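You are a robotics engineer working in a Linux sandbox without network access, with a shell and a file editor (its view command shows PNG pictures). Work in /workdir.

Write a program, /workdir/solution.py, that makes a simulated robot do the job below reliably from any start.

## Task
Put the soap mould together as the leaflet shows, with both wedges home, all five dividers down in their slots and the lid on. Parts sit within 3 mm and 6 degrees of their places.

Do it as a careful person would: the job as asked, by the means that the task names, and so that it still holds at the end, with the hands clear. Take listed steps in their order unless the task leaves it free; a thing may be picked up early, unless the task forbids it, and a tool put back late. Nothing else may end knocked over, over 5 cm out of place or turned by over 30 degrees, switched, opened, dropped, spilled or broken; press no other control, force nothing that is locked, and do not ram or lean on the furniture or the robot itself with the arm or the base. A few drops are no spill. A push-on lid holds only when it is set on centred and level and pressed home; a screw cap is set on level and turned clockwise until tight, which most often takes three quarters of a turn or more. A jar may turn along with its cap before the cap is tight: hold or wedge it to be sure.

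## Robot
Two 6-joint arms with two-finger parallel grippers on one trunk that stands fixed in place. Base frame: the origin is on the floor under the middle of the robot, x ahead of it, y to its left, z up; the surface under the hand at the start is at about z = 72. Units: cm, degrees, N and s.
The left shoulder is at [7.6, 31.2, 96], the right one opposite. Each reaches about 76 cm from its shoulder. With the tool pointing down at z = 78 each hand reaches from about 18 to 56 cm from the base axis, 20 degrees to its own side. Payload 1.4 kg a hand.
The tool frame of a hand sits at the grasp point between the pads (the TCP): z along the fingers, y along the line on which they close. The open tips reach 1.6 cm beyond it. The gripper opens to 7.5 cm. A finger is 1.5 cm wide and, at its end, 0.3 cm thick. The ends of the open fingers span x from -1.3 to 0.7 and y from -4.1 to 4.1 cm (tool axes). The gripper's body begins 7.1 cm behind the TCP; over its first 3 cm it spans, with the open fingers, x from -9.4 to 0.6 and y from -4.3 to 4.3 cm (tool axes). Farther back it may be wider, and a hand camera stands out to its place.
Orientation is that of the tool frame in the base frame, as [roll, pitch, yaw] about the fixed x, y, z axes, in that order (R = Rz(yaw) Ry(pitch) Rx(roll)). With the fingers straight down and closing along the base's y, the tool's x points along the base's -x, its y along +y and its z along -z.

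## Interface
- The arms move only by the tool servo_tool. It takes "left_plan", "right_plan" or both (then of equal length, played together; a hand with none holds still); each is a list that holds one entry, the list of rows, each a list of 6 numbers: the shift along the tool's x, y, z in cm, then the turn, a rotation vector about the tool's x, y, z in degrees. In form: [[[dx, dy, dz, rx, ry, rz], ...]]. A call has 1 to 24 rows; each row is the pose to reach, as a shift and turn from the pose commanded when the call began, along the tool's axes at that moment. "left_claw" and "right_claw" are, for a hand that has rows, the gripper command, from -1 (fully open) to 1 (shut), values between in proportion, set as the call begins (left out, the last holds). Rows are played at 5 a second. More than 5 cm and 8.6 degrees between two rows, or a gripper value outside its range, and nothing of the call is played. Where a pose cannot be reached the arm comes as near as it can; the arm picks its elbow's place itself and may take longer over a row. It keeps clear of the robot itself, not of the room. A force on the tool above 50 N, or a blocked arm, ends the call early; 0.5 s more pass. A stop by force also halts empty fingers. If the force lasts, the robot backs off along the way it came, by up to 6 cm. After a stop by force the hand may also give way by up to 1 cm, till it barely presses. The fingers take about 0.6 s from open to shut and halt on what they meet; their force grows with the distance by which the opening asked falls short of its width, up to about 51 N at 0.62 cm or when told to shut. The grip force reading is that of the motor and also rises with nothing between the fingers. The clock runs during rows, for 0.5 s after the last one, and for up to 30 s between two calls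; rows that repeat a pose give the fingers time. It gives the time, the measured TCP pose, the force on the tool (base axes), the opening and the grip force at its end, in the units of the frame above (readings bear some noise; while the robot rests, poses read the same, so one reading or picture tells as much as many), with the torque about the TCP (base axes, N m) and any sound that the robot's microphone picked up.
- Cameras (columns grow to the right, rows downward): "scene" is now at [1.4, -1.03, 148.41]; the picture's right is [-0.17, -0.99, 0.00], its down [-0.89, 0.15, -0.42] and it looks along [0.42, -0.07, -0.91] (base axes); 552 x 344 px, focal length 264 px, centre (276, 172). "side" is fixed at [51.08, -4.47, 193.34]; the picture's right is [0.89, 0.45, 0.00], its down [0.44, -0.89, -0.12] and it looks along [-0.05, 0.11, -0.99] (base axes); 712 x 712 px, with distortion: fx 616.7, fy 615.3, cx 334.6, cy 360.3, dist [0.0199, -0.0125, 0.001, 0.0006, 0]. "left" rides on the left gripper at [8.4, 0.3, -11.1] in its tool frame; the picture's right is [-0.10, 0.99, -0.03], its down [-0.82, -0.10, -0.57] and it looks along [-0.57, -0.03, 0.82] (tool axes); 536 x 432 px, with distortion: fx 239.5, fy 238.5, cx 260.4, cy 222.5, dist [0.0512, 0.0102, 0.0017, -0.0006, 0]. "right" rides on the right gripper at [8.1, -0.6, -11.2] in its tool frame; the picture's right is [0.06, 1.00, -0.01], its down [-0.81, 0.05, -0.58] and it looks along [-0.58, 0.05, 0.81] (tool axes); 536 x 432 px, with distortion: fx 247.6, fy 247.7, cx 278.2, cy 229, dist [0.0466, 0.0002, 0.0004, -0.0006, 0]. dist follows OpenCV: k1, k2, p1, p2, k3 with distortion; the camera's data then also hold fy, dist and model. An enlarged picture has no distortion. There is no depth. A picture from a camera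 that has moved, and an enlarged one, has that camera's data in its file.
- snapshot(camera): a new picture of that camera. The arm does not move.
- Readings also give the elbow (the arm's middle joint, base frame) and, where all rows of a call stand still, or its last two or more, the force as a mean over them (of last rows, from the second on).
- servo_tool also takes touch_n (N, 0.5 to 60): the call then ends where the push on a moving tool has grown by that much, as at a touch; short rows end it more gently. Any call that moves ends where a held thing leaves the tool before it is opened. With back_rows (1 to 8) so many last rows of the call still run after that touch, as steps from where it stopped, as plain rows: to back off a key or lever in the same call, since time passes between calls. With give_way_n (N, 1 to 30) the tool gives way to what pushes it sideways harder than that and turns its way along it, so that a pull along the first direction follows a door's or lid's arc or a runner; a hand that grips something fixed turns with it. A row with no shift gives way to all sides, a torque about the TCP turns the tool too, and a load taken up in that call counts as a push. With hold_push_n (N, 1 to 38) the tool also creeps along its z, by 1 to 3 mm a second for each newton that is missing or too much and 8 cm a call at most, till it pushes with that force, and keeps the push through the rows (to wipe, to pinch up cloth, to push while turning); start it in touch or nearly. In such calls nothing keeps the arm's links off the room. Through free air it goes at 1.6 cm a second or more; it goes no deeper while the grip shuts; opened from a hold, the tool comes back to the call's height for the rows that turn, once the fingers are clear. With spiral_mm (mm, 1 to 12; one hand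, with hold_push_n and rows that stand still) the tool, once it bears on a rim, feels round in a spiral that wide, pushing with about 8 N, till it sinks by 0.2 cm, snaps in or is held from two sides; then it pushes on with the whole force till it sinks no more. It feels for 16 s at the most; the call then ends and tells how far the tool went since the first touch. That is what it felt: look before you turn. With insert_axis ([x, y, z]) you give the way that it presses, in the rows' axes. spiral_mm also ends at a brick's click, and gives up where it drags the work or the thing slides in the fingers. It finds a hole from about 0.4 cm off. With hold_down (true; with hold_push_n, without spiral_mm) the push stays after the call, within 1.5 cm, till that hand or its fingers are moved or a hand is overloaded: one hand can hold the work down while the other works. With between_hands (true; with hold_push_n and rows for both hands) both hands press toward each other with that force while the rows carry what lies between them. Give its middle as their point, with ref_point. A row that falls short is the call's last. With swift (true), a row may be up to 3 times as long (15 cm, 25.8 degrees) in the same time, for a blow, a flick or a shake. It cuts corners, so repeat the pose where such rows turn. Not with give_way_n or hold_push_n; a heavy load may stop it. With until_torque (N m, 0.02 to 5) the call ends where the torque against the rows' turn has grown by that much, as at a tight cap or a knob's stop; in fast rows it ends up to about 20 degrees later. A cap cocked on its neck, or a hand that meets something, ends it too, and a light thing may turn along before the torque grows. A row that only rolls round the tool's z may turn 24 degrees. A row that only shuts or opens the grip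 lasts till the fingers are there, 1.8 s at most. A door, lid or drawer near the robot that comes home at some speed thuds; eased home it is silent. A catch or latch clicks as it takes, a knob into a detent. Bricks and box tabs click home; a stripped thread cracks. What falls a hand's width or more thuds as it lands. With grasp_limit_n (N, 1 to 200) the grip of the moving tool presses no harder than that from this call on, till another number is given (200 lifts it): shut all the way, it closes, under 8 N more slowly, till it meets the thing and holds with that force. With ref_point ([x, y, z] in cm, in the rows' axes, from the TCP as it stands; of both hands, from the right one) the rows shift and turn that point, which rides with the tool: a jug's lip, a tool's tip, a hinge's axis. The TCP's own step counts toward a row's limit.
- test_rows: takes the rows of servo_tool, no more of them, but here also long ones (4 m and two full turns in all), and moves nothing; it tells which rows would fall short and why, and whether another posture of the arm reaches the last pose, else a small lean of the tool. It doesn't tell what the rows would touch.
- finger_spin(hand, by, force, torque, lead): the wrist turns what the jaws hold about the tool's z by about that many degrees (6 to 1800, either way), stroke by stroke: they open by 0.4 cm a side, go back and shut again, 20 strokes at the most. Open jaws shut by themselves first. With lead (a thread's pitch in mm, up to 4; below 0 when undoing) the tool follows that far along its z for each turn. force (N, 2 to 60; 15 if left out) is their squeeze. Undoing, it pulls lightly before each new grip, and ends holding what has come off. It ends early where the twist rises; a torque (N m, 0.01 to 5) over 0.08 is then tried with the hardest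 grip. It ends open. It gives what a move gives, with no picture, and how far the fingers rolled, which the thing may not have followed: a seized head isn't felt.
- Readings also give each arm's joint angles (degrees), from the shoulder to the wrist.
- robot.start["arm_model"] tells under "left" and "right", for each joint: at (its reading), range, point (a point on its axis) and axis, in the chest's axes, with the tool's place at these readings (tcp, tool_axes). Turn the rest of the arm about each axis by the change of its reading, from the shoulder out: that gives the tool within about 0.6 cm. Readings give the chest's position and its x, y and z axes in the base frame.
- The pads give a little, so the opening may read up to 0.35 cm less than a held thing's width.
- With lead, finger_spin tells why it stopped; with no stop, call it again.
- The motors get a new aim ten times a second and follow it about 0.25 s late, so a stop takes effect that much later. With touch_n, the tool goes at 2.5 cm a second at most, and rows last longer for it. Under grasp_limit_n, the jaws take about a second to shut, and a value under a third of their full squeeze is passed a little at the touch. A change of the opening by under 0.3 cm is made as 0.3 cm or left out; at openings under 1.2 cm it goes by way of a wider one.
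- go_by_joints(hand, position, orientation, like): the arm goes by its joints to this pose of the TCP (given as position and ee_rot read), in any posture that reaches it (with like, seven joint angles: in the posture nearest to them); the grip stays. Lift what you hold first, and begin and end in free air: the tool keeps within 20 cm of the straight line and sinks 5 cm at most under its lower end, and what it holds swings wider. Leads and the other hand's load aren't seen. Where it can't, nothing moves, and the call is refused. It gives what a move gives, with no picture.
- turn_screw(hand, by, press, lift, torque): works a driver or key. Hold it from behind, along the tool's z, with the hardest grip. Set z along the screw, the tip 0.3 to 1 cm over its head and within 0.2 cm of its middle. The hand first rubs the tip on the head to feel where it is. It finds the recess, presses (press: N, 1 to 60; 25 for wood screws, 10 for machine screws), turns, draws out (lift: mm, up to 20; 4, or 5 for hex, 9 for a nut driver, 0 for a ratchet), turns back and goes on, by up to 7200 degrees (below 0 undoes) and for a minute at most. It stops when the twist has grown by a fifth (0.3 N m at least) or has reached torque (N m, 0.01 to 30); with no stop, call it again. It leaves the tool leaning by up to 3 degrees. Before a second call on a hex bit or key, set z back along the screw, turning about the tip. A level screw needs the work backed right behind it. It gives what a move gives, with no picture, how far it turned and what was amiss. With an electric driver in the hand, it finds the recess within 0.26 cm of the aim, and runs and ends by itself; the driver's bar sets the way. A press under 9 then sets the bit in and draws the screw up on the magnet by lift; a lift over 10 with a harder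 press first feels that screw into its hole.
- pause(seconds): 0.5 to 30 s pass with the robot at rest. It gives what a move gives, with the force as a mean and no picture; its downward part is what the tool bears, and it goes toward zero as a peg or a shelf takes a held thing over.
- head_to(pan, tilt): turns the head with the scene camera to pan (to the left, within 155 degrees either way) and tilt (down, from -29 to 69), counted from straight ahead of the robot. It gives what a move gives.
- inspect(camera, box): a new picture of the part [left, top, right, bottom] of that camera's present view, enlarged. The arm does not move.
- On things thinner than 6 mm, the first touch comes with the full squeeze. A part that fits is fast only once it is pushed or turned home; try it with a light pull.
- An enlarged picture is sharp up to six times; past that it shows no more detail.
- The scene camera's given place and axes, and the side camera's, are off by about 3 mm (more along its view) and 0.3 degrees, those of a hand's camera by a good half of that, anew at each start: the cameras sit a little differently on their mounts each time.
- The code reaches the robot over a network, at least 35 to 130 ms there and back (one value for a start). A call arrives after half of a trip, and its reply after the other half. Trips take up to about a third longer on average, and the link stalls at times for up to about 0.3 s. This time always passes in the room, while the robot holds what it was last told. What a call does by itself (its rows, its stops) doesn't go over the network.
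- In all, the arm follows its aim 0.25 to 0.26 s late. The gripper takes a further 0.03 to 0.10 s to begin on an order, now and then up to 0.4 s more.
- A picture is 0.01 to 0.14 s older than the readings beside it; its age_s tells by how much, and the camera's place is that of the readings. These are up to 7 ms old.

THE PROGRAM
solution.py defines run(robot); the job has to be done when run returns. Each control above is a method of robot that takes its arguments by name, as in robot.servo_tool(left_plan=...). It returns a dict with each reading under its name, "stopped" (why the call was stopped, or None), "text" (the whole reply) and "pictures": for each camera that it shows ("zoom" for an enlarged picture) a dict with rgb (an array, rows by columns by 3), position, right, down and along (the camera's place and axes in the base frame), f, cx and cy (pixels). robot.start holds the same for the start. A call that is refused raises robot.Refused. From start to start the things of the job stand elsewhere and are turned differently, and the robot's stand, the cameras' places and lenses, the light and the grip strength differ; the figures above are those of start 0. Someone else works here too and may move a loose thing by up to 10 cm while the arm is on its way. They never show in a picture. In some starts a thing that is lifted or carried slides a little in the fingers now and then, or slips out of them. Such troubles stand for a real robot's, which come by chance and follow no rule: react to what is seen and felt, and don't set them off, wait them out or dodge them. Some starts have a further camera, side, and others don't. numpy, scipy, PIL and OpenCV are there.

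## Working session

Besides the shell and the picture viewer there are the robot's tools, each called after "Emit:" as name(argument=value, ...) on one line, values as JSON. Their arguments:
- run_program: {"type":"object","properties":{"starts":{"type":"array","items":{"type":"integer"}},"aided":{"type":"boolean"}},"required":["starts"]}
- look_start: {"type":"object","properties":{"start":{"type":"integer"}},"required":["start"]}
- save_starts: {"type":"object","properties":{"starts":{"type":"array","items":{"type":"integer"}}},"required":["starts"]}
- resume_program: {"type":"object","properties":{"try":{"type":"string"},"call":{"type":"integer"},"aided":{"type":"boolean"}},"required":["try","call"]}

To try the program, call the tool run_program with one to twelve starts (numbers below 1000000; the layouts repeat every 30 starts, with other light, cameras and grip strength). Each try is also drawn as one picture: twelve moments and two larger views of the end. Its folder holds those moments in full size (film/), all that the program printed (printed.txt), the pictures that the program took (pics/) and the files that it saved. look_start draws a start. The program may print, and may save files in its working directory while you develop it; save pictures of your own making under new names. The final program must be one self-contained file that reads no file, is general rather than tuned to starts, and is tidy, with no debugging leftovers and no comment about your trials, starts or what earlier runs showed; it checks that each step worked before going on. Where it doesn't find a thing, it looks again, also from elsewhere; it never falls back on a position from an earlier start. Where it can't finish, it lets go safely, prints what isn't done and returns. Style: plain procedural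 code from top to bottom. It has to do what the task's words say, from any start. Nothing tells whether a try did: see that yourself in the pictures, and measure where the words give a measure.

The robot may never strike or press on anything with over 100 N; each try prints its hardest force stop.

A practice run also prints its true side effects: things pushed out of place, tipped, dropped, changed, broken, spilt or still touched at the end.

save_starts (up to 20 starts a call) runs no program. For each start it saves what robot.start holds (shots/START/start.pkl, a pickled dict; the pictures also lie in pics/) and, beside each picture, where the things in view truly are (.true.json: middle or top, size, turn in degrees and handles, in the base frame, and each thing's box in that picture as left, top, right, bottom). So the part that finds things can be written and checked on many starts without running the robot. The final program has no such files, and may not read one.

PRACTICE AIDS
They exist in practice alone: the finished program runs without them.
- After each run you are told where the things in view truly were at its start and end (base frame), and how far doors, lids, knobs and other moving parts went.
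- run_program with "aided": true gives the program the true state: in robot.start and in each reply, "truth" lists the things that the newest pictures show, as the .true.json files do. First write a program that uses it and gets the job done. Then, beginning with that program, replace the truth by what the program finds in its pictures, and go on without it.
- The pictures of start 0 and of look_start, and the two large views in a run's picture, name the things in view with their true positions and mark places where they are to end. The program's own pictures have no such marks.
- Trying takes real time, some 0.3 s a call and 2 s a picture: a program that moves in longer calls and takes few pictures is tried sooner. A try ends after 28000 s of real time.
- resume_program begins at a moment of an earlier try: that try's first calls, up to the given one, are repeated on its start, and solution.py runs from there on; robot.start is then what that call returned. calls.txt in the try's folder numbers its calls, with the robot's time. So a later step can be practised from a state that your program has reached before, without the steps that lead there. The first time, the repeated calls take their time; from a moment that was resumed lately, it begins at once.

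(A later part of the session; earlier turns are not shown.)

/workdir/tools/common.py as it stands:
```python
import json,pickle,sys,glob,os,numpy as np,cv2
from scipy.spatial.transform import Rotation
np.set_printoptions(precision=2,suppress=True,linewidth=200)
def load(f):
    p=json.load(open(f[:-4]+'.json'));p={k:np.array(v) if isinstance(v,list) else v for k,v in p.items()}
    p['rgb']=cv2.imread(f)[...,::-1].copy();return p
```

```bash
cd /workdir && ls . src tools tmp runs && cat src/x_core.py && cat tools/ba.py
```

```text
.:
pics
runs
shots
solution.py
src
start0
tmp
tools

runs:
003_start0
004_start0
004_start1
004_start10
005_start1
005_start10
006_start2
006_start3

src:
x_core.py
x_fine.py
x_fric.py
x_survey.py

tmp:
a.png
b.png
ba0.pkl
ba0b.pkl
ba1.pkl
c.png
c2.png
d.png
summ.txt

tools:
armfit.py
ba.py
ba_init.py
ba_run.py
ba_show.py
backlash.py
common.py
fine.py
mont.py
rect.py
rel.py
summ.py
topview.py
import numpy as np, cv2, pickle
from scipy.spatial.transform import Rotation
np.set_printoptions(precision=2,suppress=True,linewidth=200)
LOG=[]
def rot(v): return Rotation.from_rotvec(v,degrees=True).as_matrix()
def rotvec(R): return Rotation.from_matrix(R).as_rotvec(degrees=True)
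def pose(R=np.eye(3),p=(0,0,0)):
    T=np.eye(4);T[:3,:3]=R;T[:3,3]=p;return T
inv=np.linalg.inv
DOWN=np.diag([-1.,1,-1])
S={}
def call(robot,name,**kw):
    r=getattr(robot,name)(**kw)
    if 'left_position' in r: S['r']=r
    LOG.append((name,kw,{k:(v if k!='pictures' else {c:{a:b for a,b in p.items() if a!='rgb'} for c,p in v.items()}) for k,v in r.items()}))
    return r
def read(h):
    r=S['r'];return pose(Rotation.from_euler('xyz',r[h+'_ee_rot'],degrees=True).as_matrix(),r[h+'_position'])
def ik(h,T):
    sg=1 if h=='left' else -1
    z=T[:3,2];W=T[:3,3]+T[:3,:3]@[-4.4,0,-16.63]-[6,30*sg,96]
    a=np.arctan2(W[1],W[0]);f=np.array([np.cos(a),np.sin(a),0]);l=np.array([-f[1],f[0],0])
    d=z-(z@l)*l;d/=np.linalg.norm(d)
    J=W-7.4*d;r=J@f-2;D=np.hypot(r,J[2])
    if D>51.2: return None
    el=np.arctan2(J[2],r);up=el+np.arccos((26.4**2+D*D-25.23**2)/(2*26.4*D));fo=el-np.arccos((25.23**2+D*D-26.4**2)/(2*25.23*D))
    q2=90-np.degrees(up);q3=13.76+np.degrees(up-fo)
    q4=np.degrees(fo-np.arctan2(d[2],d@f))-13.76
    q5=np.degrees(np.arcsin(z@l));ax=np.cross(d,l)
    q6=np.degrees(np.arctan2(np.cross(-ax,T[:3,0])@z,-ax@T[:3,0]))
    return np.array([np.degrees(a),q2,q3,q4,q5,q6])
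def ok(h,T):
    q=ik(h,T);return q is not None and abs(q[3])<85 and abs(q[4])<80 and abs(q[5])<114
def move(robot,h,T,claw=None,step=3.,hold=0,**kw):
    rel=inv(read(h))@T;w=rotvec(rel[:3,:3]);d=rel[:3,3]
    n=int(max(np.linalg.norm(d)/step,np.linalg.norm(w)/7)+1)
    m=min(n,22)
    rows=[list(np.r_[d,w]*i/n) for i in range(1,m+1)];rows+=rows[-1:]*hold
    k={h+'_plan':[[[float(x) for x in r] for r in rows]]}
    if claw is not None:k[h+'_claw']=claw
    r=call(robot,'servo_tool',**k,**kw)
    if r['stopped']: print('stopped',r['stopped']);return r
    if n>m: return move(robot,h,T,claw,step,hold,**kw)
    return r
def toolR(lean_v=0,lean_u=0,spin=0,yaw=0):
    return rot([0,0,yaw])@rot([-lean_u,-lean_v,0])@rot([0,0,spin])@DOWN
def mount(robot,h):
    p=robot.start['pictures'][h];r=robot.start
    T=pose(Rotation.from_euler('xyz',r[h+'_ee_rot'],degrees=True).as_matrix(),r[h+'_position'])
    return inv(T)@pose(np.c_[p['right'],p['down'],p['along']],p['position'])
def zoom(robot,cam,C,P,z):
    p=robot.start['pictures'][cam];H,W=p['rgb'].shape[:2]
    x=inv(C)@np.r_[P,1];u=x[0]/x[2]*p['f']+p['cx'];v=x[1]/x[2]*p['f']+p['cy']
    w,h=W/z/2,H/z/2;u=np.clip(u,w,W-w);v=np.clip(v,h,H-h)
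    return call(robot,'inspect',camera=cam,box=[float(u-w),float(v-h),float(u+w),float(v+h)])
def campose(p): return pose(np.c_[p['right'],p['down'],p['along']],p['position'])
def fk(h,q):
    sg=1 if h=='left' else -1
    T=pose(rot([0,0,q[0]]),[6,30*sg,96])@pose(rot([0,q[1],0]),[2,0,0])@pose(rot([0,q[2]-13.76,0]),[0,0,26.4])@pose(rot([0,q[3]+13.76,0]),[0,0,25.23])
    return T@pose(rot([-q[4],0,0]),[0,0,7.4])@pose(rot([0,0,q[5]]))@pose(p=[4.4,0,16.63])
from common import *
from scipy.spatial import ConvexHull
from scipy.ndimage import gaussian_filter1d, maximum_filter1d
import itertools
inv=np.linalg.inv
def rot(v): return Rotation.from_rotvec(v,degrees=True).as_matrix()
def rotvec(R): return Rotation.from_matrix(R).as_rotvec(degrees=True)
def pose(R=np.eye(3),p=(0,0,0)):
    T=np.eye(4);T[:3,:3]=R;T[:3,3]=p;return T
def app(T,P): return P@T[:3,:3].T+T[:3,3]
def box(x,y,z): return np.array(list(itertools.product(x,y,z)),float)
D0=dict(sx=11.57,sy=8.2,sz=1.45,fx=10.7,f0=-3.77,f1=3.9,fz=2.62,g1=5.33,g2=7.6,p0=4.55,p1=8.0,pz=4.5,n0=-6.33,n1=-5.2,e1=6.45,q0=4.35,q1=8.25,qv0=-7.95,qv1=-6.18,c0=5.03,c1=7.57,cv=-5.25,qz=4.5,
 bz=.8,b0=11.6,b1=12.33,b2=6.5,b3=8.95,b4=9.9,b5=8.22,
 ru=-26.5,rd=7.2,rw=1.15,rv1=4.4,rv2=-1.4,rg=.78,rt=1.53,rz=1.2,
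 eu1=-32.8,eu2=-27.5,ev=-11.5,ew=2.9,eg=.65,et=1.25,ez=2.0,
 hu1=-20.8,hu2=-15.5,hw=1.85,hv0=-13.4,hv1=-9.95,hz=3.0,hp=1.27,hp0=-11.7,hp1=-10.55,
 du=17.3,dd=4.08,dv=-12.95,dw=2.9,dg=.2,dt=.78,dz=2.0,Bx=39.55,B0=-21.25,B1=9.65,Bz=1.1,lx=7.25,l0=-20.4,l1=-18.2,
 SL=10.6,ST=.68,SH=3.07,Sd=.26,Sp=2.75,Sw=.25,Se0=8.32,Se1=9.67,Scx=.15,Scy=.15,Sci=.1,Sch=1.0,
 EL=4.3,ET=.58,EH=2.52,Ecx=.15,Ecy=.12,Ech=1.,DL=4.3,DT=.15,DH=2.52,Dcx=.1,Dcy=.05,Dch=1.,
 Wx=1.16,Wy=1.3,WH=2.25,Wh=.75,Wt=.35,Wm=-.5,Wb=1.1,Wf=.55,Wbx=1.1,
 LX=11.3,LY=5.9,Lz0=.6,Lz1=1.6,Lk=1.3,LH=3.95)
def fixture(d):
    g=type('D',(),d);P=[box((-g.sx,g.sx),(-g.sy,g.sy),(0,g.sz)),box((-g.fx,g.fx),(g.f0,g.f1),(g.sz,g.fz)),box((-g.fx,g.fx),(g.g1,g.g2),(g.sz,g.fz)),box((-g.q0,g.q0),(g.n0,g.n1),(g.sz,g.fz))]
    for s in(-1,1):
        Q=[box((g.fx,g.sx),(g.n0,g.e1),(g.sz,g.fz)),box((g.p0,g.p1),(g.g1,g.g2),(g.fz,g.pz)),box((g.q1,g.fx),(g.n0,g.n1),(g.sz,g.fz)),box((g.q0,g.q1),(g.qv0,g.qv1),(g.sz,g.qz)),box((g.q0,g.c0),(g.qv1,g.cv),(g.sz,g.qz)),box((g.c1,g.q1),(g.qv1,g.cv),(g.sz,g.qz))]
        for t in(-1,1): Q+=[box((g.b0,g.b1),(t*g.b2,t*g.b3),(0,g.bz)),box((g.b4,g.b0),(t*g.b5,t*g.b3),(0,g.bz))]
        P+=[q*[s,1,1] for q in Q]
        for v in(g.rv1,g.rv2):
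            for t in(-1,1): P.append(box((-g.rw,g.rw),(s*g.rg,s*g.rt),(0,g.rz))+[g.ru+t*g.rd,v,0])
        for u in(g.eu1,g.eu2): P.append(box((s*g.eg,s*g.et),(-g.ew,g.ew),(0,g.ez))+[u,g.ev,0])
        for i in range(5): P.append(box((s*g.dg,s*g.dt),(-g.dw,g.dw),(0,g.dz))+[g.du+i*g.dd,g.dv,0])
    for u in(g.hu1,g.hu2):
        P+=[box(x,y,(0,g.hz))+[u,0,0] for x,y in(((-g.hw,g.hw),(g.hv0,g.hp0)),((-g.hw,g.hw),(g.hp1,g.hv1)),((-g.hw,-g.hp),(g.hp0,g.hp1)),((g.hp,g.hw),(g.hp0,g.hp1)))]
    P+=[box((-g.Bx,g.Bx),(g.B0,g.B1),(-g.Bz,0)),box((-g.lx,g.lx),(g.l0,g.l1),(-.2,.03))]
    return P
def loft(*secs): return np.vstack([box(x,y,(z,)) for x,y,z in secs])
def plate(L,T,H,cx,cy,ch,bx,by,bh): return loft(((bx-L,L-bx),(by-T,T-by),-H),((-L,L),(-T,T),bh-H),((-L,L),(-T,T),H-ch),((cx-L,L-cx),(cy-T,T-cy),H))
def side(d):
    g=type('D',(),d);H=g.SH
    def pc(x,xe,y,ye,xb,yb): return loft((xb,yb,-H),(x,y,g.Sbh-H),(x,y,H-g.Sch),(xe,ye,H))
    P=[pc((-g.SL,g.SL),(g.Scx-g.SL,g.SL-g.Scx),(-g.ST,g.Sd),(g.Scy-g.ST,g.Sd),(g.Sbx-g.SL,g.SL-g.Sbx),(g.Sby-g.ST,g.Sd))]
    for s in(-1,1):
        for a,b,c in((g.Sw,g.Sp-g.Sw,0),(g.Sp+g.Sw,2*g.Sp-g.Sw,0),(2*g.Sp+g.Sw,g.Se0,0),(g.Se1,g.SL,g.Scx)):
            P.append(pc((s*a,s*b),(s*a,s*(b-c)),(g.Sd,g.ST),(g.Sd,g.ST-g.Sci),(s*a,s*(b-(g.Sbx if c else 0))),(g.Sd,g.ST-g.Sbi)))
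    return P
def wedge(d):
    g=type('D',(),d);x=(-g.Wx,g.Wx)
    return [box(x,(-g.Wy,g.Wy),(g.Wh,g.WH)),loft((x,(g.Wt,g.Wy),g.Wh),(x,(g.Wt,g.Wy),g.Wm),((-g.Wbx,g.Wbx),(g.Wf,g.Wb),-g.WH))]
def lid(d):
    g=type('D',(),d);a=np.arange(16)*np.pi/8
    return [box((-g.LX,g.LX),(-g.LY,g.LY),(g.Lz0,g.Lz1)),np.array([[g.Lk*np.cos(t),g.Lk*np.sin(t),z] for t in a for z in(g.Lz1,g.LH)])]
SH={'fix':fixture,'slotted side':side,'wedge':wedge,'mould lid':lid,'end board':lambda d:[plate(*[d['E'+k] for k in('L','T','H','cx','cy','ch','bx','by','bh')])],'divider':lambda d:[plate(*[d['D'+k] for k in('L','T','H','cx','cy','ch','bx','by','bh')])]}
def solid(pieces,step=.35):
    planes=[];E=[];o=0
    for V in pieces:
        eq=np.unique(ConvexHull(V).equations.round(6)+0.,axis=0);planes.append(eq)
        on=np.abs(V@eq[:,:3].T+eq[:,3])<1e-3
        for a,b in itertools.combinations(range(len(eq)),2):
            i=np.flatnonzero(on[:,a]&on[:,b])
            if len(i)==2:
                n=max(1,int(np.linalg.norm(V[i[0]]-V[i[1]])/step))
                E+=[(i[0]+o,i[1]+o,(k+.5)/n,*eq[a,:3],*eq[b,:3]) for k in range(n)]
        o+=len(V)
    E=np.array(E);V=np.vstack(pieces);F=max(map(len,planes));PL=np.array([np.vstack([p]+[p[:1]]*(F-len(p))) for p in planes])
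    i,j,t=E[:,0].astype(int),E[:,1].astype(int),E[:,2:3];P=V[i]*(1-t)+V[j]*t;n1,n2=E[:,3:6],E[:,6:9]
    def ins(Q): return ((np.einsum('nk,pfk->npf',Q,PL[...,:3])+PL[...,3]).max(2)<0).any(1)
    c=(n1*n2).sum(1,keepdims=True);s=np.sqrt(1-c*c);a=(n1-c*n2)/s;b=(n2-c*n1)/s
    q1,q2,q3=ins(P+.01*(n1-b)),ins(P+.01*(n2-a)),ins(P+.01*(n1+n2))
    keep=(q1.astype(int)+q2+q3)%2==0
    return dict(i=i[keep],j=j[keep],t=t[keep],n1=n1[keep],n2=n2[keep],PL=PL)
def hidden(P,eye,PL):
    a=np.einsum('nk,pfk->npf',P,PL[...,:3])+PL[...,3]+.004;b=PL[...,:3]@eye+PL[...,3]+.004
    d=b-a;t=-a/np.where(np.abs(d)<1e-9,1e-9,d)
    lo=np.where(d<0,t,0).max(2);hi=np.where(d>=0,t,1).min(2)
    return (np.maximum(lo,0)<np.minimum(hi,1)).any(1)
def view(f):
    p=load(f);im=p['rgb']
    if 'dist' in p:
        K=np.array([[p['f'],0,p['cx']],[0,p['fy'],p['cy']],[0,0,1]]);K2=K.copy();K2[1,1]=p['f'];im=cv2.undistort(im,K,p['dist'],None,K2)
    R=np.c_[p['right'],p['down'],p['along']];R=Rotation.from_matrix(R).as_matrix()
    return dict(name=f,rgb=im,g=np.log(cv2.GaussianBlur(im.astype(np.float32),(0,0),.8)+20),f=p['f'],c=np.array([p['cx'],p['cy']])-.5,C0=pose(R,p['position']))
def proj(v,C,P):
    X=(P-C[:3,3])@C[:3,:3];return X[:,:2]/np.maximum(X[:,2:],1e-3)*v['f']+v['c']
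def profiles(v,uv,n,R):
    d=np.arange(-R-1,R+2);t=np.c_[-n[:,1],n[:,0]];acc=0
    for k in(-2,-1,0,1,2):
        q=(uv[:,None]+d[None,:,None]*n[:,None]+k*t[:,None]).astype(np.float32)
        acc=acc+cv2.remap(v['g'],q[...,0],q[...,1],cv2.INTER_LINEAR,borderMode=cv2.BORDER_REPLICATE)/5
    lin=np.exp(acc)
    return np.linalg.norm(acc[:,2:]-acc[:,:-2],axis=2),np.linalg.norm(lin[:,2:]-lin[:,:-2],axis=2)
def verts(d,kind,sc): return np.vstack(SH[kind](d))*sc
def samples(v,C,objs,sol,d,sc,hand=None):
    out=[]
    for k,(kind,T) in enumerate(objs):
        s=sol[kind];V=app(T,verts(d,kind,sc));P=V[s['i']]*(1-s['t'])+V[s['j']]*s['t'];e=V[s['j']]-V[s['i']];e/=np.linalg.norm(e,axis=1,keepdims=True)
        uv=proj(v,C,P);H,W=v['rgb'].shape[:2];ray=C[:3,3]-P;ray/=np.linalg.norm(ray,axis=1,keepdims=True)
        f1=(s['n1']@T[:3,:3].T*ray).sum(1);f2=(s['n2']@T[:3,:3].T*ray).sum(1);sharp=(s['n1']*s['n2']).sum(1)<.85
        m=np.flatnonzero((uv>4).all(1)&(uv<[W-5,H-5]).all(1)&(sharp|(f1*f2<0))&(np.abs((e*ray).sum(1))<.97))
        for kk,T2 in objs:
            I=inv(T2);m=m[~hidden(app(I,P[m])/sc,app(I,C[:3,3])/sc,sol[kk]['PL'])]
        if hand is not None:
            I=hand@inv(C);m=m[~hidden(app(I,P[m]),hand[:3,3],HAND['PL'])]
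        t=proj(v,C,P[m]+.01*e[m])-uv[m];t/=np.linalg.norm(t,axis=1,keepdims=True)
        out.append((k,m,P[m],uv[m],np.c_[-t[:,1],t[:,0]]))
    return out
HAND=solid([loft(((-1,1),(s*3.3,s*4.5),2),((-9,1),(s*3.3,s*6.8),-6)) for s in(-1,1)]+[box((-10,1.2),(-7,7),(-9,-5.5))])
def twist(x,c): 
    R=rot(x[3:]);return pose(R,c-R@c+x[:3])
def search(v,C,objs,sol,d,sc,hand,sig,c,R=40,seed=0):
    S=samples(v,C,objs,sol,d,sc,hand);P,uv,n=[np.vstack([s[i] for s in S]) for i in(2,3,4)]
    G,_=profiles(v,uv,n,R);G=np.minimum(G/.25,1)
    J=np.stack([((proj(v,twist(e*.01,c)@C,P)-uv)*n).sum(1)*100 for e in np.eye(6)],1)
    rng=np.random.default_rng(seed);mu=np.zeros(6);L=np.diag(sig);k=rng.permutation(len(P))[:700];G=G[k];J=J[k]
    for w in(R/8,R/10,R/13,R/16,R/20,R/30,R/40,R/40):
        Gs=gaussian_filter1d(G,max(w,.6),axis=1);Gs=Gs-gaussian_filter1d(G,max(w,.6)*3,axis=1)*.8
        X=mu+rng.normal(size=(3000,6))@L.T;ix=np.clip(np.rint(X@J.T+R),0,2*R).astype(int)
        s=Gs[np.arange(len(J)),ix].sum(1);B=X[np.argsort(-s)[:60]];mu=B.mean(0);L=np.linalg.cholesky(np.cov(B.T)*1.2)
    return twist(mu,c)@C
def peaks(v,uv,n,R):
    G,Lg=profiles(v,uv,n,R);a,b,c=Lg[:,:-2],Lg[:,1:-1],Lg[:,2:];d=np.arange(-R+1,R)
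    sc=np.where((b>=a)&(b>c),np.minimum(G[:,1:-1]/.25,1)*np.exp(-.5*(d/(R*.5))**2),0);k=sc.argmax(1);r=np.arange(len(k))
    a,b,c=a[r,k],b[r,k],c[r,k];w=np.clip((G[r,k+1]-.05)/.15,0,1)*(sc[r,k]>0)
    return d[k]+.5*(a-c)/np.minimum(a-2*b+c,-1e-6)*(w>0),w
def overlay(v,C,objs,sol,d,sc,hand=None,z=2):
    im=cv2.resize((255*(v['rgb']/255.)**.7).astype(np.uint8),None,fx=z,fy=z,interpolation=cv2.INTER_CUBIC)
    for k,m,P,uv,n in samples(v,C,objs,sol,d,sc,hand):
        for p in uv: cv2.circle(im,tuple(np.rint(((p+.5)*z-.5)*16).astype(int).tolist()),12,(0,255,0) if k==0 else(0,120,255),-1,cv2.LINE_AA,4)
    return im[...,::-1]
```

View /workdir/start0/pics/000_scene.png

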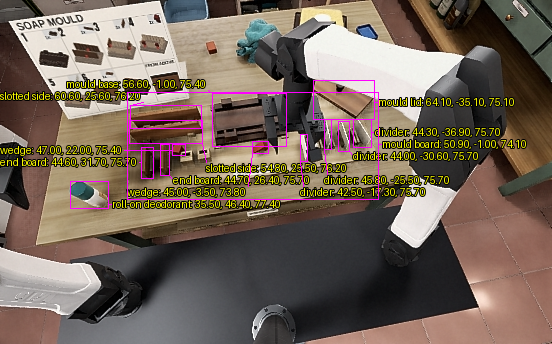

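```bash
cd /workdir && cat tools/common.py tools/topview.py tools/mont.py src/x_survey.py src/x_fine.py tools/armfit.py && python -c "
import pickle
d,runs=pickle.load(open('tmp/ba1.pkl','rb'))
print({k:round(float(v),3) for k,v in d.items()})
print([ (s,r['sc']) for s,r in runs.items()])
" ; ls runs/004_start0 runs/004_start0/pics | head -120; cat tmp/summ.txt | head -30
```

```text
import json,pickle,sys,glob,os,numpy as np,cv2
from scipy.spatial.transform import Rotation
np.set_printoptions(precision=2,suppress=True,linewidth=200)
def load(f):
    p=json.load(open(f[:-4]+'.json'));p={k:np.array(v) if isinstance(v,list) else v for k,v in p.items()}
    p['rgb']=cv2.imread(f)[...,::-1].copy();return p
import json,pickle,sys,numpy as np,cv2
def things(s):
    T={}
    for c in ['side','scene','left','right']:
        try: t=json.load(open(f'shots/{s}/pics/000_{c}.true.json'))['things']
        except Exception as e: continue
        for x in t:
            k=(x['name'],tuple(x.get('centre',x.get('top',[0]))))
            if k not in T: T[k]=x
    return list(T.values())
def proj(p,P):
    d=P-p['position']
    x=d@p['right'];y=d@p['down'];z=d@p['along']
    x=x/z;y=y/z
    if 'dist' in p:
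        k1,k2,p1,p2,k3=p['dist'];r=x*x+y*y
        f=1+k1*r+k2*r*r+k3*r**3
        x,y=x*f+2*p1*x*y+p2*(r+2*x*x),y*f+p1*(r+2*y*y)+2*p2*x*y
    return np.stack([x*p['f']+p['cx'],y*p.get('fy',p['f'])+p['cy']],-1)
def top(s,cam='side',ppc=8):
    d=pickle.load(open(f'shots/{s}/start.pkl','rb'));p=d['pictures'][cam]
    T=things(s);b=[t for t in T if t['name']=='mould board']
    b=b[0]
    a=np.radians(b['yaw']);u=np.array([np.cos(a),np.sin(a),0]);v=np.array([-np.sin(a),np.cos(a),0])
    c=np.array(b['centre']);c[2]=b['foot_top_z'][0]+3
    U,V=np.meshgrid(np.arange(-48,48,1/ppc),np.arange(26,-20,-1/ppc))
    q=proj(p,c+U[...,None]*u+V[...,None]*v).astype(np.float32)
    im=cv2.remap(p['rgb'],q[...,0],q[...,1],cv2.INTER_CUBIC)
    cv2.putText(im,f"{s} {b['centre']} {b['yaw']}",(5,20),0,0.6,(255,0,0),2)
    return im
if __name__=='__main__':
    S=list(map(int,sys.argv[2:]))
    ims=[]
    for s in S:
        try: ims.append(top(s))
        except Exception as e: print(s,e); ims.append(ims[-1]*0)
    rows=[np.hstack(ims[i:i+2]) for i in range(0,len(ims),2)]
    cv2.imwrite(sys.argv[1],np.vstack(rows)[...,::-1])
import sys,cv2,numpy as np,glob,os
# mont.py out cols scale files...
out=sys.argv[1];cols=int(sys.argv[2]);sc=float(sys.argv[3]);fs=sys.argv[4:]
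ims=[cv2.imread(f) for f in fs]
ims=[cv2.resize(i,None,fx=sc,fy=sc,interpolation=cv2.INTER_CUBIC if sc>1 else cv2.INTER_AREA) for i in ims]
H=max(i.shape[0] for i in ims);W=max(i.shape[1] for i in ims)
rows=(len(ims)+cols-1)//cols
M=np.zeros((rows*H,cols*W,3),np.uint8)
for k,i in enumerate(ims):
    cv2.putText(i,os.path.basename(fs[k])[:-4],(3,14),0,0.5,(0,255,255),1)
    M[k//cols*H:k//cols*H+i.shape[0],k%cols*W:k%cols*W+i.shape[1]]=i
cv2.imwrite(out,M)
def run(robot):
    try: main(robot)
    finally: pickle.dump(LOG,open('log.pkl','wb'))
def main(robot):
    S['r']=robot.start
    LOG.append(('start',{},{k:(v if k!='pictures' else {c:{a:b for a,b in p.items() if a!='rgb'} for c,p in v.items()}) for k,v in robot.start.items()}))
    tr=robot.start['truth']
    base=[t for t in tr if t['name']=='mould base'][0];c=np.array(base['centre']);yaw=base['yaw']+90
    z0=base['foot_top_z'][0]
    Mt={h:mount(robot,h) for h in('left','right')}
    park={'left':pose(toolR(),[24,45,z0+24]),'right':pose(toolR(),[24,-45,z0+24])}
    for h in park: move(robot,h,park[h])
    for cam in('scene','side'):
        C=campose(robot.start['pictures'][cam])
        zoom(robot,cam,C,c,5 if cam=='scene' else 4.5)
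        zoom(robot,cam,C,c-[5,0,0],1.7 if cam=='scene' else 1.5)
        for t in tr:
            if t['name'] in('wedge','mould lid'): zoom(robot,cam,C,t['centre'],6 if t['name']=='wedge' else 4.5)
        for nm in('slotted side','end board','divider'):
            zoom(robot,cam,C,np.mean([t['centre'] for t in tr if t['name']==nm],0),5)
    rng=np.random.default_rng(1)
    def look(h,P,dist,lv,lu,sp,z=None):
        R=toolR(lv,lu,sp,yaw);aim=Mt[h][:3,3]+dist*Mt[h][:3,:3]@np.array([0,-0.3,0.95])
        T=pose(R,np.array(P)-R@aim)
        low=min((T@np.array(p+[1]))[2] for p in([0,4,2],[0,-4,2],[-10,5,-7],[-10,-5,-7],[12,3,-11],[12,-3,-11]))
        if not ok(h,T) or low<z0+10: return False
        move(robot,h,T,hold=1)
        call(robot,'snapshot',camera=h)
        if z: zoom(robot,h,read(h)@Mt[h],P,z)
        return True
    for h in('left','right'):
        sg=1 if h=='left' else -1
        for sp in np.linspace(-130,130,14):
            for i in range(200):
                if look(h,c+np.r_[rng.uniform(-4,4,2),0],rng.uniform(20,28),rng.uniform(-15,35),sg*rng.uniform(-20,45),sp-sg*25): break
        move(robot,h,pose(toolR(),[33,sg*18,z0+22]))
        for t in tr:
            if (t['name'] in('wedge','slotted side','end board') and h=='left'):
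                for sp in ((-95,0,95) if t['name']!='end board' else (60,)):
                    for i in range(200):
                        if look(h,t['centre'],rng.uniform(20,24),rng.uniform(-15,30),rng.uniform(-30,30),sp+rng.uniform(-20,20),{'wedge':4,'end board':3}.get(t['name'],2)): break
                    move(robot,h,pose(toolR(),[33,sg*18,z0+22]))
        move(robot,h,park[h])
    # hands seen by the scene camera and by one another
    C=campose(robot.start['pictures']['scene'])
    for sp in(0,-90):
        T=pose(toolR(0,50,sp),[36,-3,z0+20]);print(ik('left',T));move(robot,'left',T,hold=1)
        print(S['r']['left_joint angles'])
        zoom(robot,'scene',C,(T@[0,0,-8,1])[:3],3)
        zoom(robot,'side',campose(robot.start['pictures']['side']),(T@[0,0,-8,1])[:3],3)
    for sp,cl in((-90,-1),(-90,1),(0,1)):
        T=pose(toolR(0,88,sp,25),[42,-12,z0+24]);print(ik('left',T));move(robot,'left',T,claw=cl,hold=2)
        print(S['r']['left_joint angles'],ik('left',read('left')))
        zoom(robot,'side',campose(robot.start['pictures']['side']),(T@[0,0,-8,1])[:3],3)
        zoom(robot,'side',campose(robot.start['pictures']['side']),(T@[-2,0,-3,1])[:3],6)
        zoom(robot,'scene',C,(T@[0,0,-8,1])[:3],3)
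        call(robot,'snapshot',camera='left')
    print(S['r']['right_joint angles'],ik('right',read('right')))
def run(robot):
    try: main(robot)
    finally: pickle.dump((LOG[:1],REC),open('log.pkl','wb'))
REC=[]
def main(robot):
    S['r']=robot.start
    tr=robot.start['truth']
    base=[t for t in tr if t['name']=='slotted side'][0];z0=base['foot_top_z'][0]
    move(robot,'left',pose(toolR(),[24,45,z0+24]));move(robot,'right',pose(toolR(),[24,-45,z0+24]))
    rng=np.random.default_rng(0)
    for pi,(h,T) in enumerate((('right',pose(toolR(15,0,0),[45,-4,z0+14])),('right',pose(toolR(45,0,0),[62,0,z0+14])),('left',pose(toolR(0,35,-90),[52,2,z0+16])))):
        if pi==2: move(robot,'right',pose(toolR(),[24,-45,z0+24]))
        print(ik(h,T));move(robot,h,T)
        call(robot,'go_by_joints',hand=h,position=T[:3,3].tolist(),orientation=Rotation.from_matrix(T[:3,:3]).as_euler('xyz',degrees=True).tolist());S['cmd']=T
        def go(Ts,**kw):
            rows=[]
            for T in Ts: rel=inv(S['cmd'])@T;rows.append(np.r_[rel[:3,3],rotvec(rel[:3,:3])].tolist())
            r=call(robot,'servo_tool',**{h+'_plan':[rows]},**kw);S['cmd']=Ts[-1]
        for m in 'ABCDEFG':
            off=np.zeros(6)
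            for k in range(6):
                G=T@pose(rot(rng.normal(size=3)*.5),rng.normal(size=3)*.3);q=ik(h,G);up=ik(h,pose(p=[0,0,1])@G)-q;sg=np.where(np.abs(up)>.15,np.sign(up),1)
                for it in range(5):
                    c=q+off
                    if m=='A': Q=[c+(sg*2+up)*a for a in(.5,1,1,.66,.33,0)]
                    if m=='B': Q=[c+(sg*1.2+up*.5)*a for a in(1,1,.5,0)]
                    if m=='C': Q=[c+up*2*a for a in(.5,1,1,.66,.33,0)]
                    if m=='D': Q=[c+sg*a for a in np.linspace(1.6,0,17)*(-1)**np.arange(17)]
                    if m=='E': Q=[c]
                    if m=='F': Q=[c+(sg*2+up)*a for a in(.5,1,1,.75,.55,.38,.24,.13,.05,0)]
                    if m=='G': Q=[c+(sg*1.5+up*.5)*a for a in(1,1,1,0)]
                    go([fk(h,x) for x in Q+Q[-1:]]);M=read(h);e=ik(h,M)-q;off-=e*(.7 if m!='E' else .5)
                    REC.append((pi,m,k,it,np.r_[M[:3,3]-G[:3,3],rotvec(M[:3,:3]@G[:3,:3].T)],e))
                go([fk(h,c-up*a) for a in(.25,.5,.75,1,1)]);N=read(h)
                REC.append((pi,m,k,9,np.r_[N[:3,3]-M[:3,3]+[0,0,1],rotvec(N[:3,:3]@M[:3,:3].T)],ik(h,N)-ik(h,M)+up))
from ba import *
from scipy.optimize import least_squares
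d,runs=pickle.load(open('tmp/ba1.pkl','rb'))
def fk(m,q):
    T=pose(p=[0,0,96]);ax=[];pt=[]
    for i,j in enumerate((0,1,3,4,5,6)):
        a=np.array(m['axis'][j]);p=np.array(m['point'][j]);ax.append(T[:3,:3]@a);pt.append(app(T,p));R=rot(a*(q[i]-m['at'][j]));T=T@pose(R,p-R@p)
    return T@pose(np.array(m['tool_axes']).T,m['tcp']),np.array(ax),np.array(pt)
def grav(T,ax,pt):
    ms=[(1,1.5,(pt[1]+pt[2])/2),(2,1.,(pt[2]+pt[3])/2),(3,.45,pt[3]),(4,.4,app(T,np.array([-4.4,0,-16.6]))),(5,.75,app(T,np.array([-3.5,0,-9])))]
    return np.array([sum(np.cross(c-pt[j],[0,0,-.0981*w])@ax[j] for l,w,c in ms if l>=j) for j in range(6)])
for st,r in runs.items():
  L=pickle.load(open(f'runs/004_start{st}/log.pkl','rb'));am=L[0][2]['arm_model']
  vs=[v for v in r['views'] if v['kind']=='snapshot'];pre=[]
  for v in vs:
    q=np.delete(v['q'],2);T,ax,pt=fk(am[v['cam']],q);pre.append((q,T,grav(T,ax,pt)))
  print(st,'fk vs read',np.abs([(inv(T)@v['T'])[:3,3] for v,(q,T,g) in zip(vs,pre)]).max(0),'mount spread',np.std([v['hand'][:3,3] for v in vs if v['cam']=='left'],0))
  for mode in(0,1,2,3):
    sig=np.r_[[.05,.05,.05,.01,.01,.5],np.tile(np.r_[[3]*6,[.17]*6,[.5 if mode>0 else 1e-4]*6,[.5 if mode>1 else 1e-4]*6,[1 if mode>2 else 1e-4]*6],2)]
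    def res(x,full=False):
        x=x*sig;W=r['W']@twist(x[:6],np.zeros(3));o=[]
        for v,(q,T,g) in zip(vs,pre):
            y=x[6:36] if v['cam']=='left' else x[36:]
            T2=fk(am[v['cam']],q+y[:6]+y[12:18]*g+y[18:24]*np.tanh(g/.05)+y[24:]*np.radians(q-[25,35,85,40,90,0]))[0]@inv(T)@v['T']
            M=W@v['C']@inv(v['hand']@twist(y[6:12],np.zeros(3)));o.append(np.r_[M[:3,3]-T2[:3,3],rotvec(M[:3,:3]@T2[:3,:3].T)])
        o=np.array(o)
        return o if full else np.r_[(o/[.05,.05,.05,.15,.15,.15]).ravel(),x/sig]
    s=least_squares(res,np.zeros(len(sig)),loss='soft_l1',max_nfev=12);o=res(s.x,1);x=s.x*sig
    print(' mode',mode,'rms',np.sqrt((o**2).mean(0)),'max',np.abs(o).max(0))
    if mode==3: print(x[:6]);print(x[6:].reshape(2,5,6).transpose(1,0,2).reshape(5,12))
{'sx': 11.603, 'sy': 8.194, 'sz': 1.439, 'fx': 10.72, 'f0': -3.814, 'f1': 3.842, 'fz': 2.586, 'g1': 5.276, 'g2': 7.527, 'p0': 4.575, 'p1': 8.012, 'pz': 4.462, 'n0': -6.358, 'n1': -5.255, 'e1': 6.372, 'q0': 4.374, 'q1': 8.208, 'qv0': -8.002, 'qv1': -6.253, 'c0': 5.05, 'c1': 7.526, 'cv': -5.273, 'qz': 4.459, 'bz': 0.616, 'b0': 11.749, 'b1': 12.459, 'b2': 6.601, 'b3': 9.074, 'b4': 9.998, 'b5': 8.35, 'ru': -26.595, 'rd': 7.249, 'rw': 1.143, 'rv1': 4.349, 'rv2': -1.452, 'rg': 0.846, 'rt': 1.589, 'rz': 1.455, 'eu1': -32.878, 'eu2': -27.551, 'ev': -11.599, 'ew': 2.881, 'eg': 0.629, 'et': 1.249, 'ez': 1.998, 'hu1': -20.79, 'hu2': -15.48, 'hw': 1.823, 'hv0': -13.43, 'hv1': -9.971, 'hz': 2.968, 'hp': 1.263, 'hp0': -11.707, 'hp1': -10.542, 'du': 17.386, 'dd': 4.063, 'dv': -13.051, 'dw': 2.874, 'dg': 0.183, 'dt': 0.804, 'dz': 2.066, 'Bx': 39.55, 'B0': -21.204, 'B1': 9.605, 'Bz': 1.257, 'lx': 7.268, 'l0': -20.446, 'l1': -18.278, 'SL': 10.632, 'ST': 0.672, 'SH': 3.083, 'Sd': 0.204, 'Sp': 2.794, 'Sw': 0.207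, 'Se0': 8.221, 'Se1': 9.473, 'Scx': 0.081, 'Scy': 0.074, 'Sci': 0.102, 'Sch': 0.733, 'EL': 4.292, 'ET': 0.576, 'EH': 2.575, 'Ecx': 0.192, 'Ecy': 0.087, 'Ech': 0.329, 'DL': 4.353, 'DT': 0.057, 'DH': 2.501, 'Dcx': 0.165, 'Dcy': 0.059, 'Dch': 0.432, 'Wx': 1.14, 'Wy': 1.28, 'WH': 2.262, 'Wh': 0.833, 'Wt': 0.344, 'Wm': -0.167, 'Wb': 1.156, 'Wf': 0.703, 'Wbx': 1.021, 'LX': 11.315, 'LY': 5.865, 'Lz0': 1.364, 'Lz1': 1.366, 'Lk': 1.237, 'LH': 3.929, 'Sbx': 0.112, 'Sby': 0.11, 'Sbi': 0.634, 'Sbh': 0.176, 'Ebx': 0.421, 'Eby': 0.128, 'Ebh': 0.345, 'Dbx': 0.166, 'Dby': 0.01, 'Dbh': 0.442}
[(0, array([1.        , 1.        , 0.99510604])), (1, array([1.        , 1.        , 1.02790518])), (10, array([0.98230088, 0.98230088, 1.03463335]))]
runs/004_start0:
calls.txt
film
film.png
log.pkl
pics
printed.txt
solution.py

runs/004_start0/pics:
000_left.json
000_left.png
000_right.json
000_right.png
000_scene.json
000_scene.png
000_side.json
000_side.png
003_zoom.json
003_zoom.png
004_zoom.json
004_zoom.png
005_zoom.json
005_zoom.png
006_zoom.json
006_zoom.png
007_zoom.json
007_zoom.png
008_zoom.json
008_zoom.png
010_zoom.json
010_zoom.png
011_zoom.json
011_zoom.png
012_zoom.json
012_zoom.png
013_zoom.json
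013_zoom.png
014_zoom.json
014_zoom.png
015_zoom.json
015_zoom.png
016_zoom.json
016_zoom.png
017_zoom.json
017_zoom.png
018_zoom.json
018_zoom.png
019_zoom.json
019_zoom.png
023_left.json
023_left.png
025_left.json
025_left.png
027_left.json
027_left.png
030_left.json
030_left.png
032_left.json
032_left.png
034_left.json
034_left.png
037_left.json
037_left.png
039_left.json
039_left.png
041_left.json
041_left.png
044_left.json
044_left.png
046_left.json
046_left.png
048_left.json
048_left.png
051_left.json
051_left.png
055_left.json
055_left.png
056_zoom.json
056_zoom.png
060_left.json
060_left.png
061_zoom.json
061_zoom.png
065_left.json
065_left.png
066_zoom.json
066_zoom.png
070_left.json
070_left.png
071_zoom.json
071_zoom.png
075_left.json
075_left.png
076_zoom.json
076_zoom.png
080_left.json
080_left.png
081_zoom.json
081_zoom.png
085_left.json
085_left.png
086_zoom.json
086_zoom.png
090_left.json
090_left.png
091_zoom.json
091_zoom.png
095_left.json
095_left.png
096_zoom.json
096_zoom.png
100_left.json
100_left.png
101_zoom.json
101_zoom.png
106_left.json
106_left.png
107_zoom.json
107_zoom.png
=== start 0 ['scene', 'right', 'left', 'side'] L [24.74, 48.23, 100.12] R [31.43, -10.93, 95.55] [-9.7, 64.9] [0.0, 0.01, 96.02] scene [  1.4   -1.03 148.41] (344, 552, 3) 263.8 (432, 536, 3) 239.5
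    slotted side [60.6, 25.6, 76.2] [21.2, 1.4, 6.1] 91.0 0 [73.1, 79.3]
    slotted side [54.8, 25.5, 76.2] [21.2, 1.4, 6.1] 91.0 0 [73.1, 79.3]
    end board [44.6, 31.7, 75.7] [1.2, 8.6, 5.0] 91.0 0 [73.1, 78.2]
    end board [44.7, 26.4, 75.7] [1.2, 8.6, 5.0] 91.0 0 [73.1, 78.2]
    divider [42.5, -17.3, 75.7] [0.3, 8.6, 5.0] 89.0 0 [73.1, 78.2]
    divider [44.7, -20.8, 75.7] [0.3, 8.6, 5.0] 91.0 0 [73.1, 78.2]
    divider [45.8, -25.5, 75.7] [0.3, 8.6, 5.0] 87.0 0 [73.1, 78.2]
    divider [44.0, -30.6, 75.7] [0.3, 8.6, 5.0] 91.0 0 [73.1, 78.2]
    divider [44.3, -36.9, 75.7] [0.3, 8.6, 5.0] 102.0 0 [73.1, 78.2]
    wedge [45.0, -3.5, 73.8] [2.3, 2.6, 4.5] 6.0 56 [71.5, 76.1]
    wedge [47.0, 22.0, 75.4] [2.3, 2.6, 4.5] -111.0 0 [73.1, 77.6]
    mould lid [64.1, -35.1, 75.1] [22.6, 11.8, 3.9] -141.0 0 [73.1, 77.1]
    roll-on deodorant [35.5, 46.4, 77.4] [4.2, 4.2, 10.7] 59.0 0 [72.0, 82.8]
    mould board [50.9, -1.0, 74.1] [79.1, 30.9, 4.1] -89.0 0 [72.0, 76.1]
    mould base [56.6, -1.0, 75.4] [23.1, 16.4, 4.5] -89.0 0 [73.1, 77.6]
=== start 1 ['scene', 'right', 'left', 'side'] L [35.91, 27.0, 94.36] R [36.1, -47.63, 94.2] [-5.4, 64.3] [-0.01, 0.0, 96.0] scene [  1.53  -0.58 148.47] (344, 552, 3) 265.7 (432, 536, 3) 254.1
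    slotted side [46.5, 26.3, 72.2] [21.2, 1.4, 6.4] 103.0 0 [69.0, 75.4]
    slotted side [40.9, 25.0, 72.2] [21.2, 1.4, 6.4] 103.0 0 [69.0, 75.4]
    end board [29.6, 28.8, 71.6] [1.2, 8.6, 5.2] 103.0 0 [69.0, 74.2]
    end board [30.8, 23.6, 71.6] [1.2, 8.6, 5.2] 103.0 0 [69.0, 74.2]
    divider [39.3, -18.9, 71.6] [0.3, 8.6, 5.2] 107.0 0 [69.0, 74.2]
    divider [40.6, -24.4, 71.6] [0.3, 8.6, 5.2] 103.0 0 [69.0, 74.2]
    divider [41.1, -30.3, 71.6] [0.3, 8.6, 5.2] 97.0 0 [69.0, 74.2]
    divider [42.4, -32.3, 71.6] [0.3, 8.6, 5.2] 103.0 0 [69.0, 74.2]
    divider [43.4, -36.2, 71.6] [0.3, 8.6, 5.2] 103.0 0 [69.0, 74.2]
    wedge [38.6, 16.2, 70.2] [2.3, 2.6, 4.6] 168.0 90 [69.0, 71.3]
    wedge [34.3, 5.5, 70.2] [2.3, 2.6, 4.6] 142.0 90 [69.0, 71.3]
    mould lid [66.8, -20.9, 70.7] [22.6, 11.8, 4.1] -95.0 5 [67.9, 73.6]
    mould leaflet [62.5, 42.3, 81.1] [42.0, 19.3, 26.5] -75.0 0 [67.9, 94.4]
```

```bash
cd /workdir && python tools/mont.py tmp/a.png 3 1 runs/004_start0/pics/{003,004}_zoom.png runs/004_start0/pics/{023,030,037,046}_left.png runs/004_start0/pics/{056,061,091}_zoom.png; python tools/topview.py tmp/b.png 0 1 2 3 4 5 6 7
```

```text
(no output)
```

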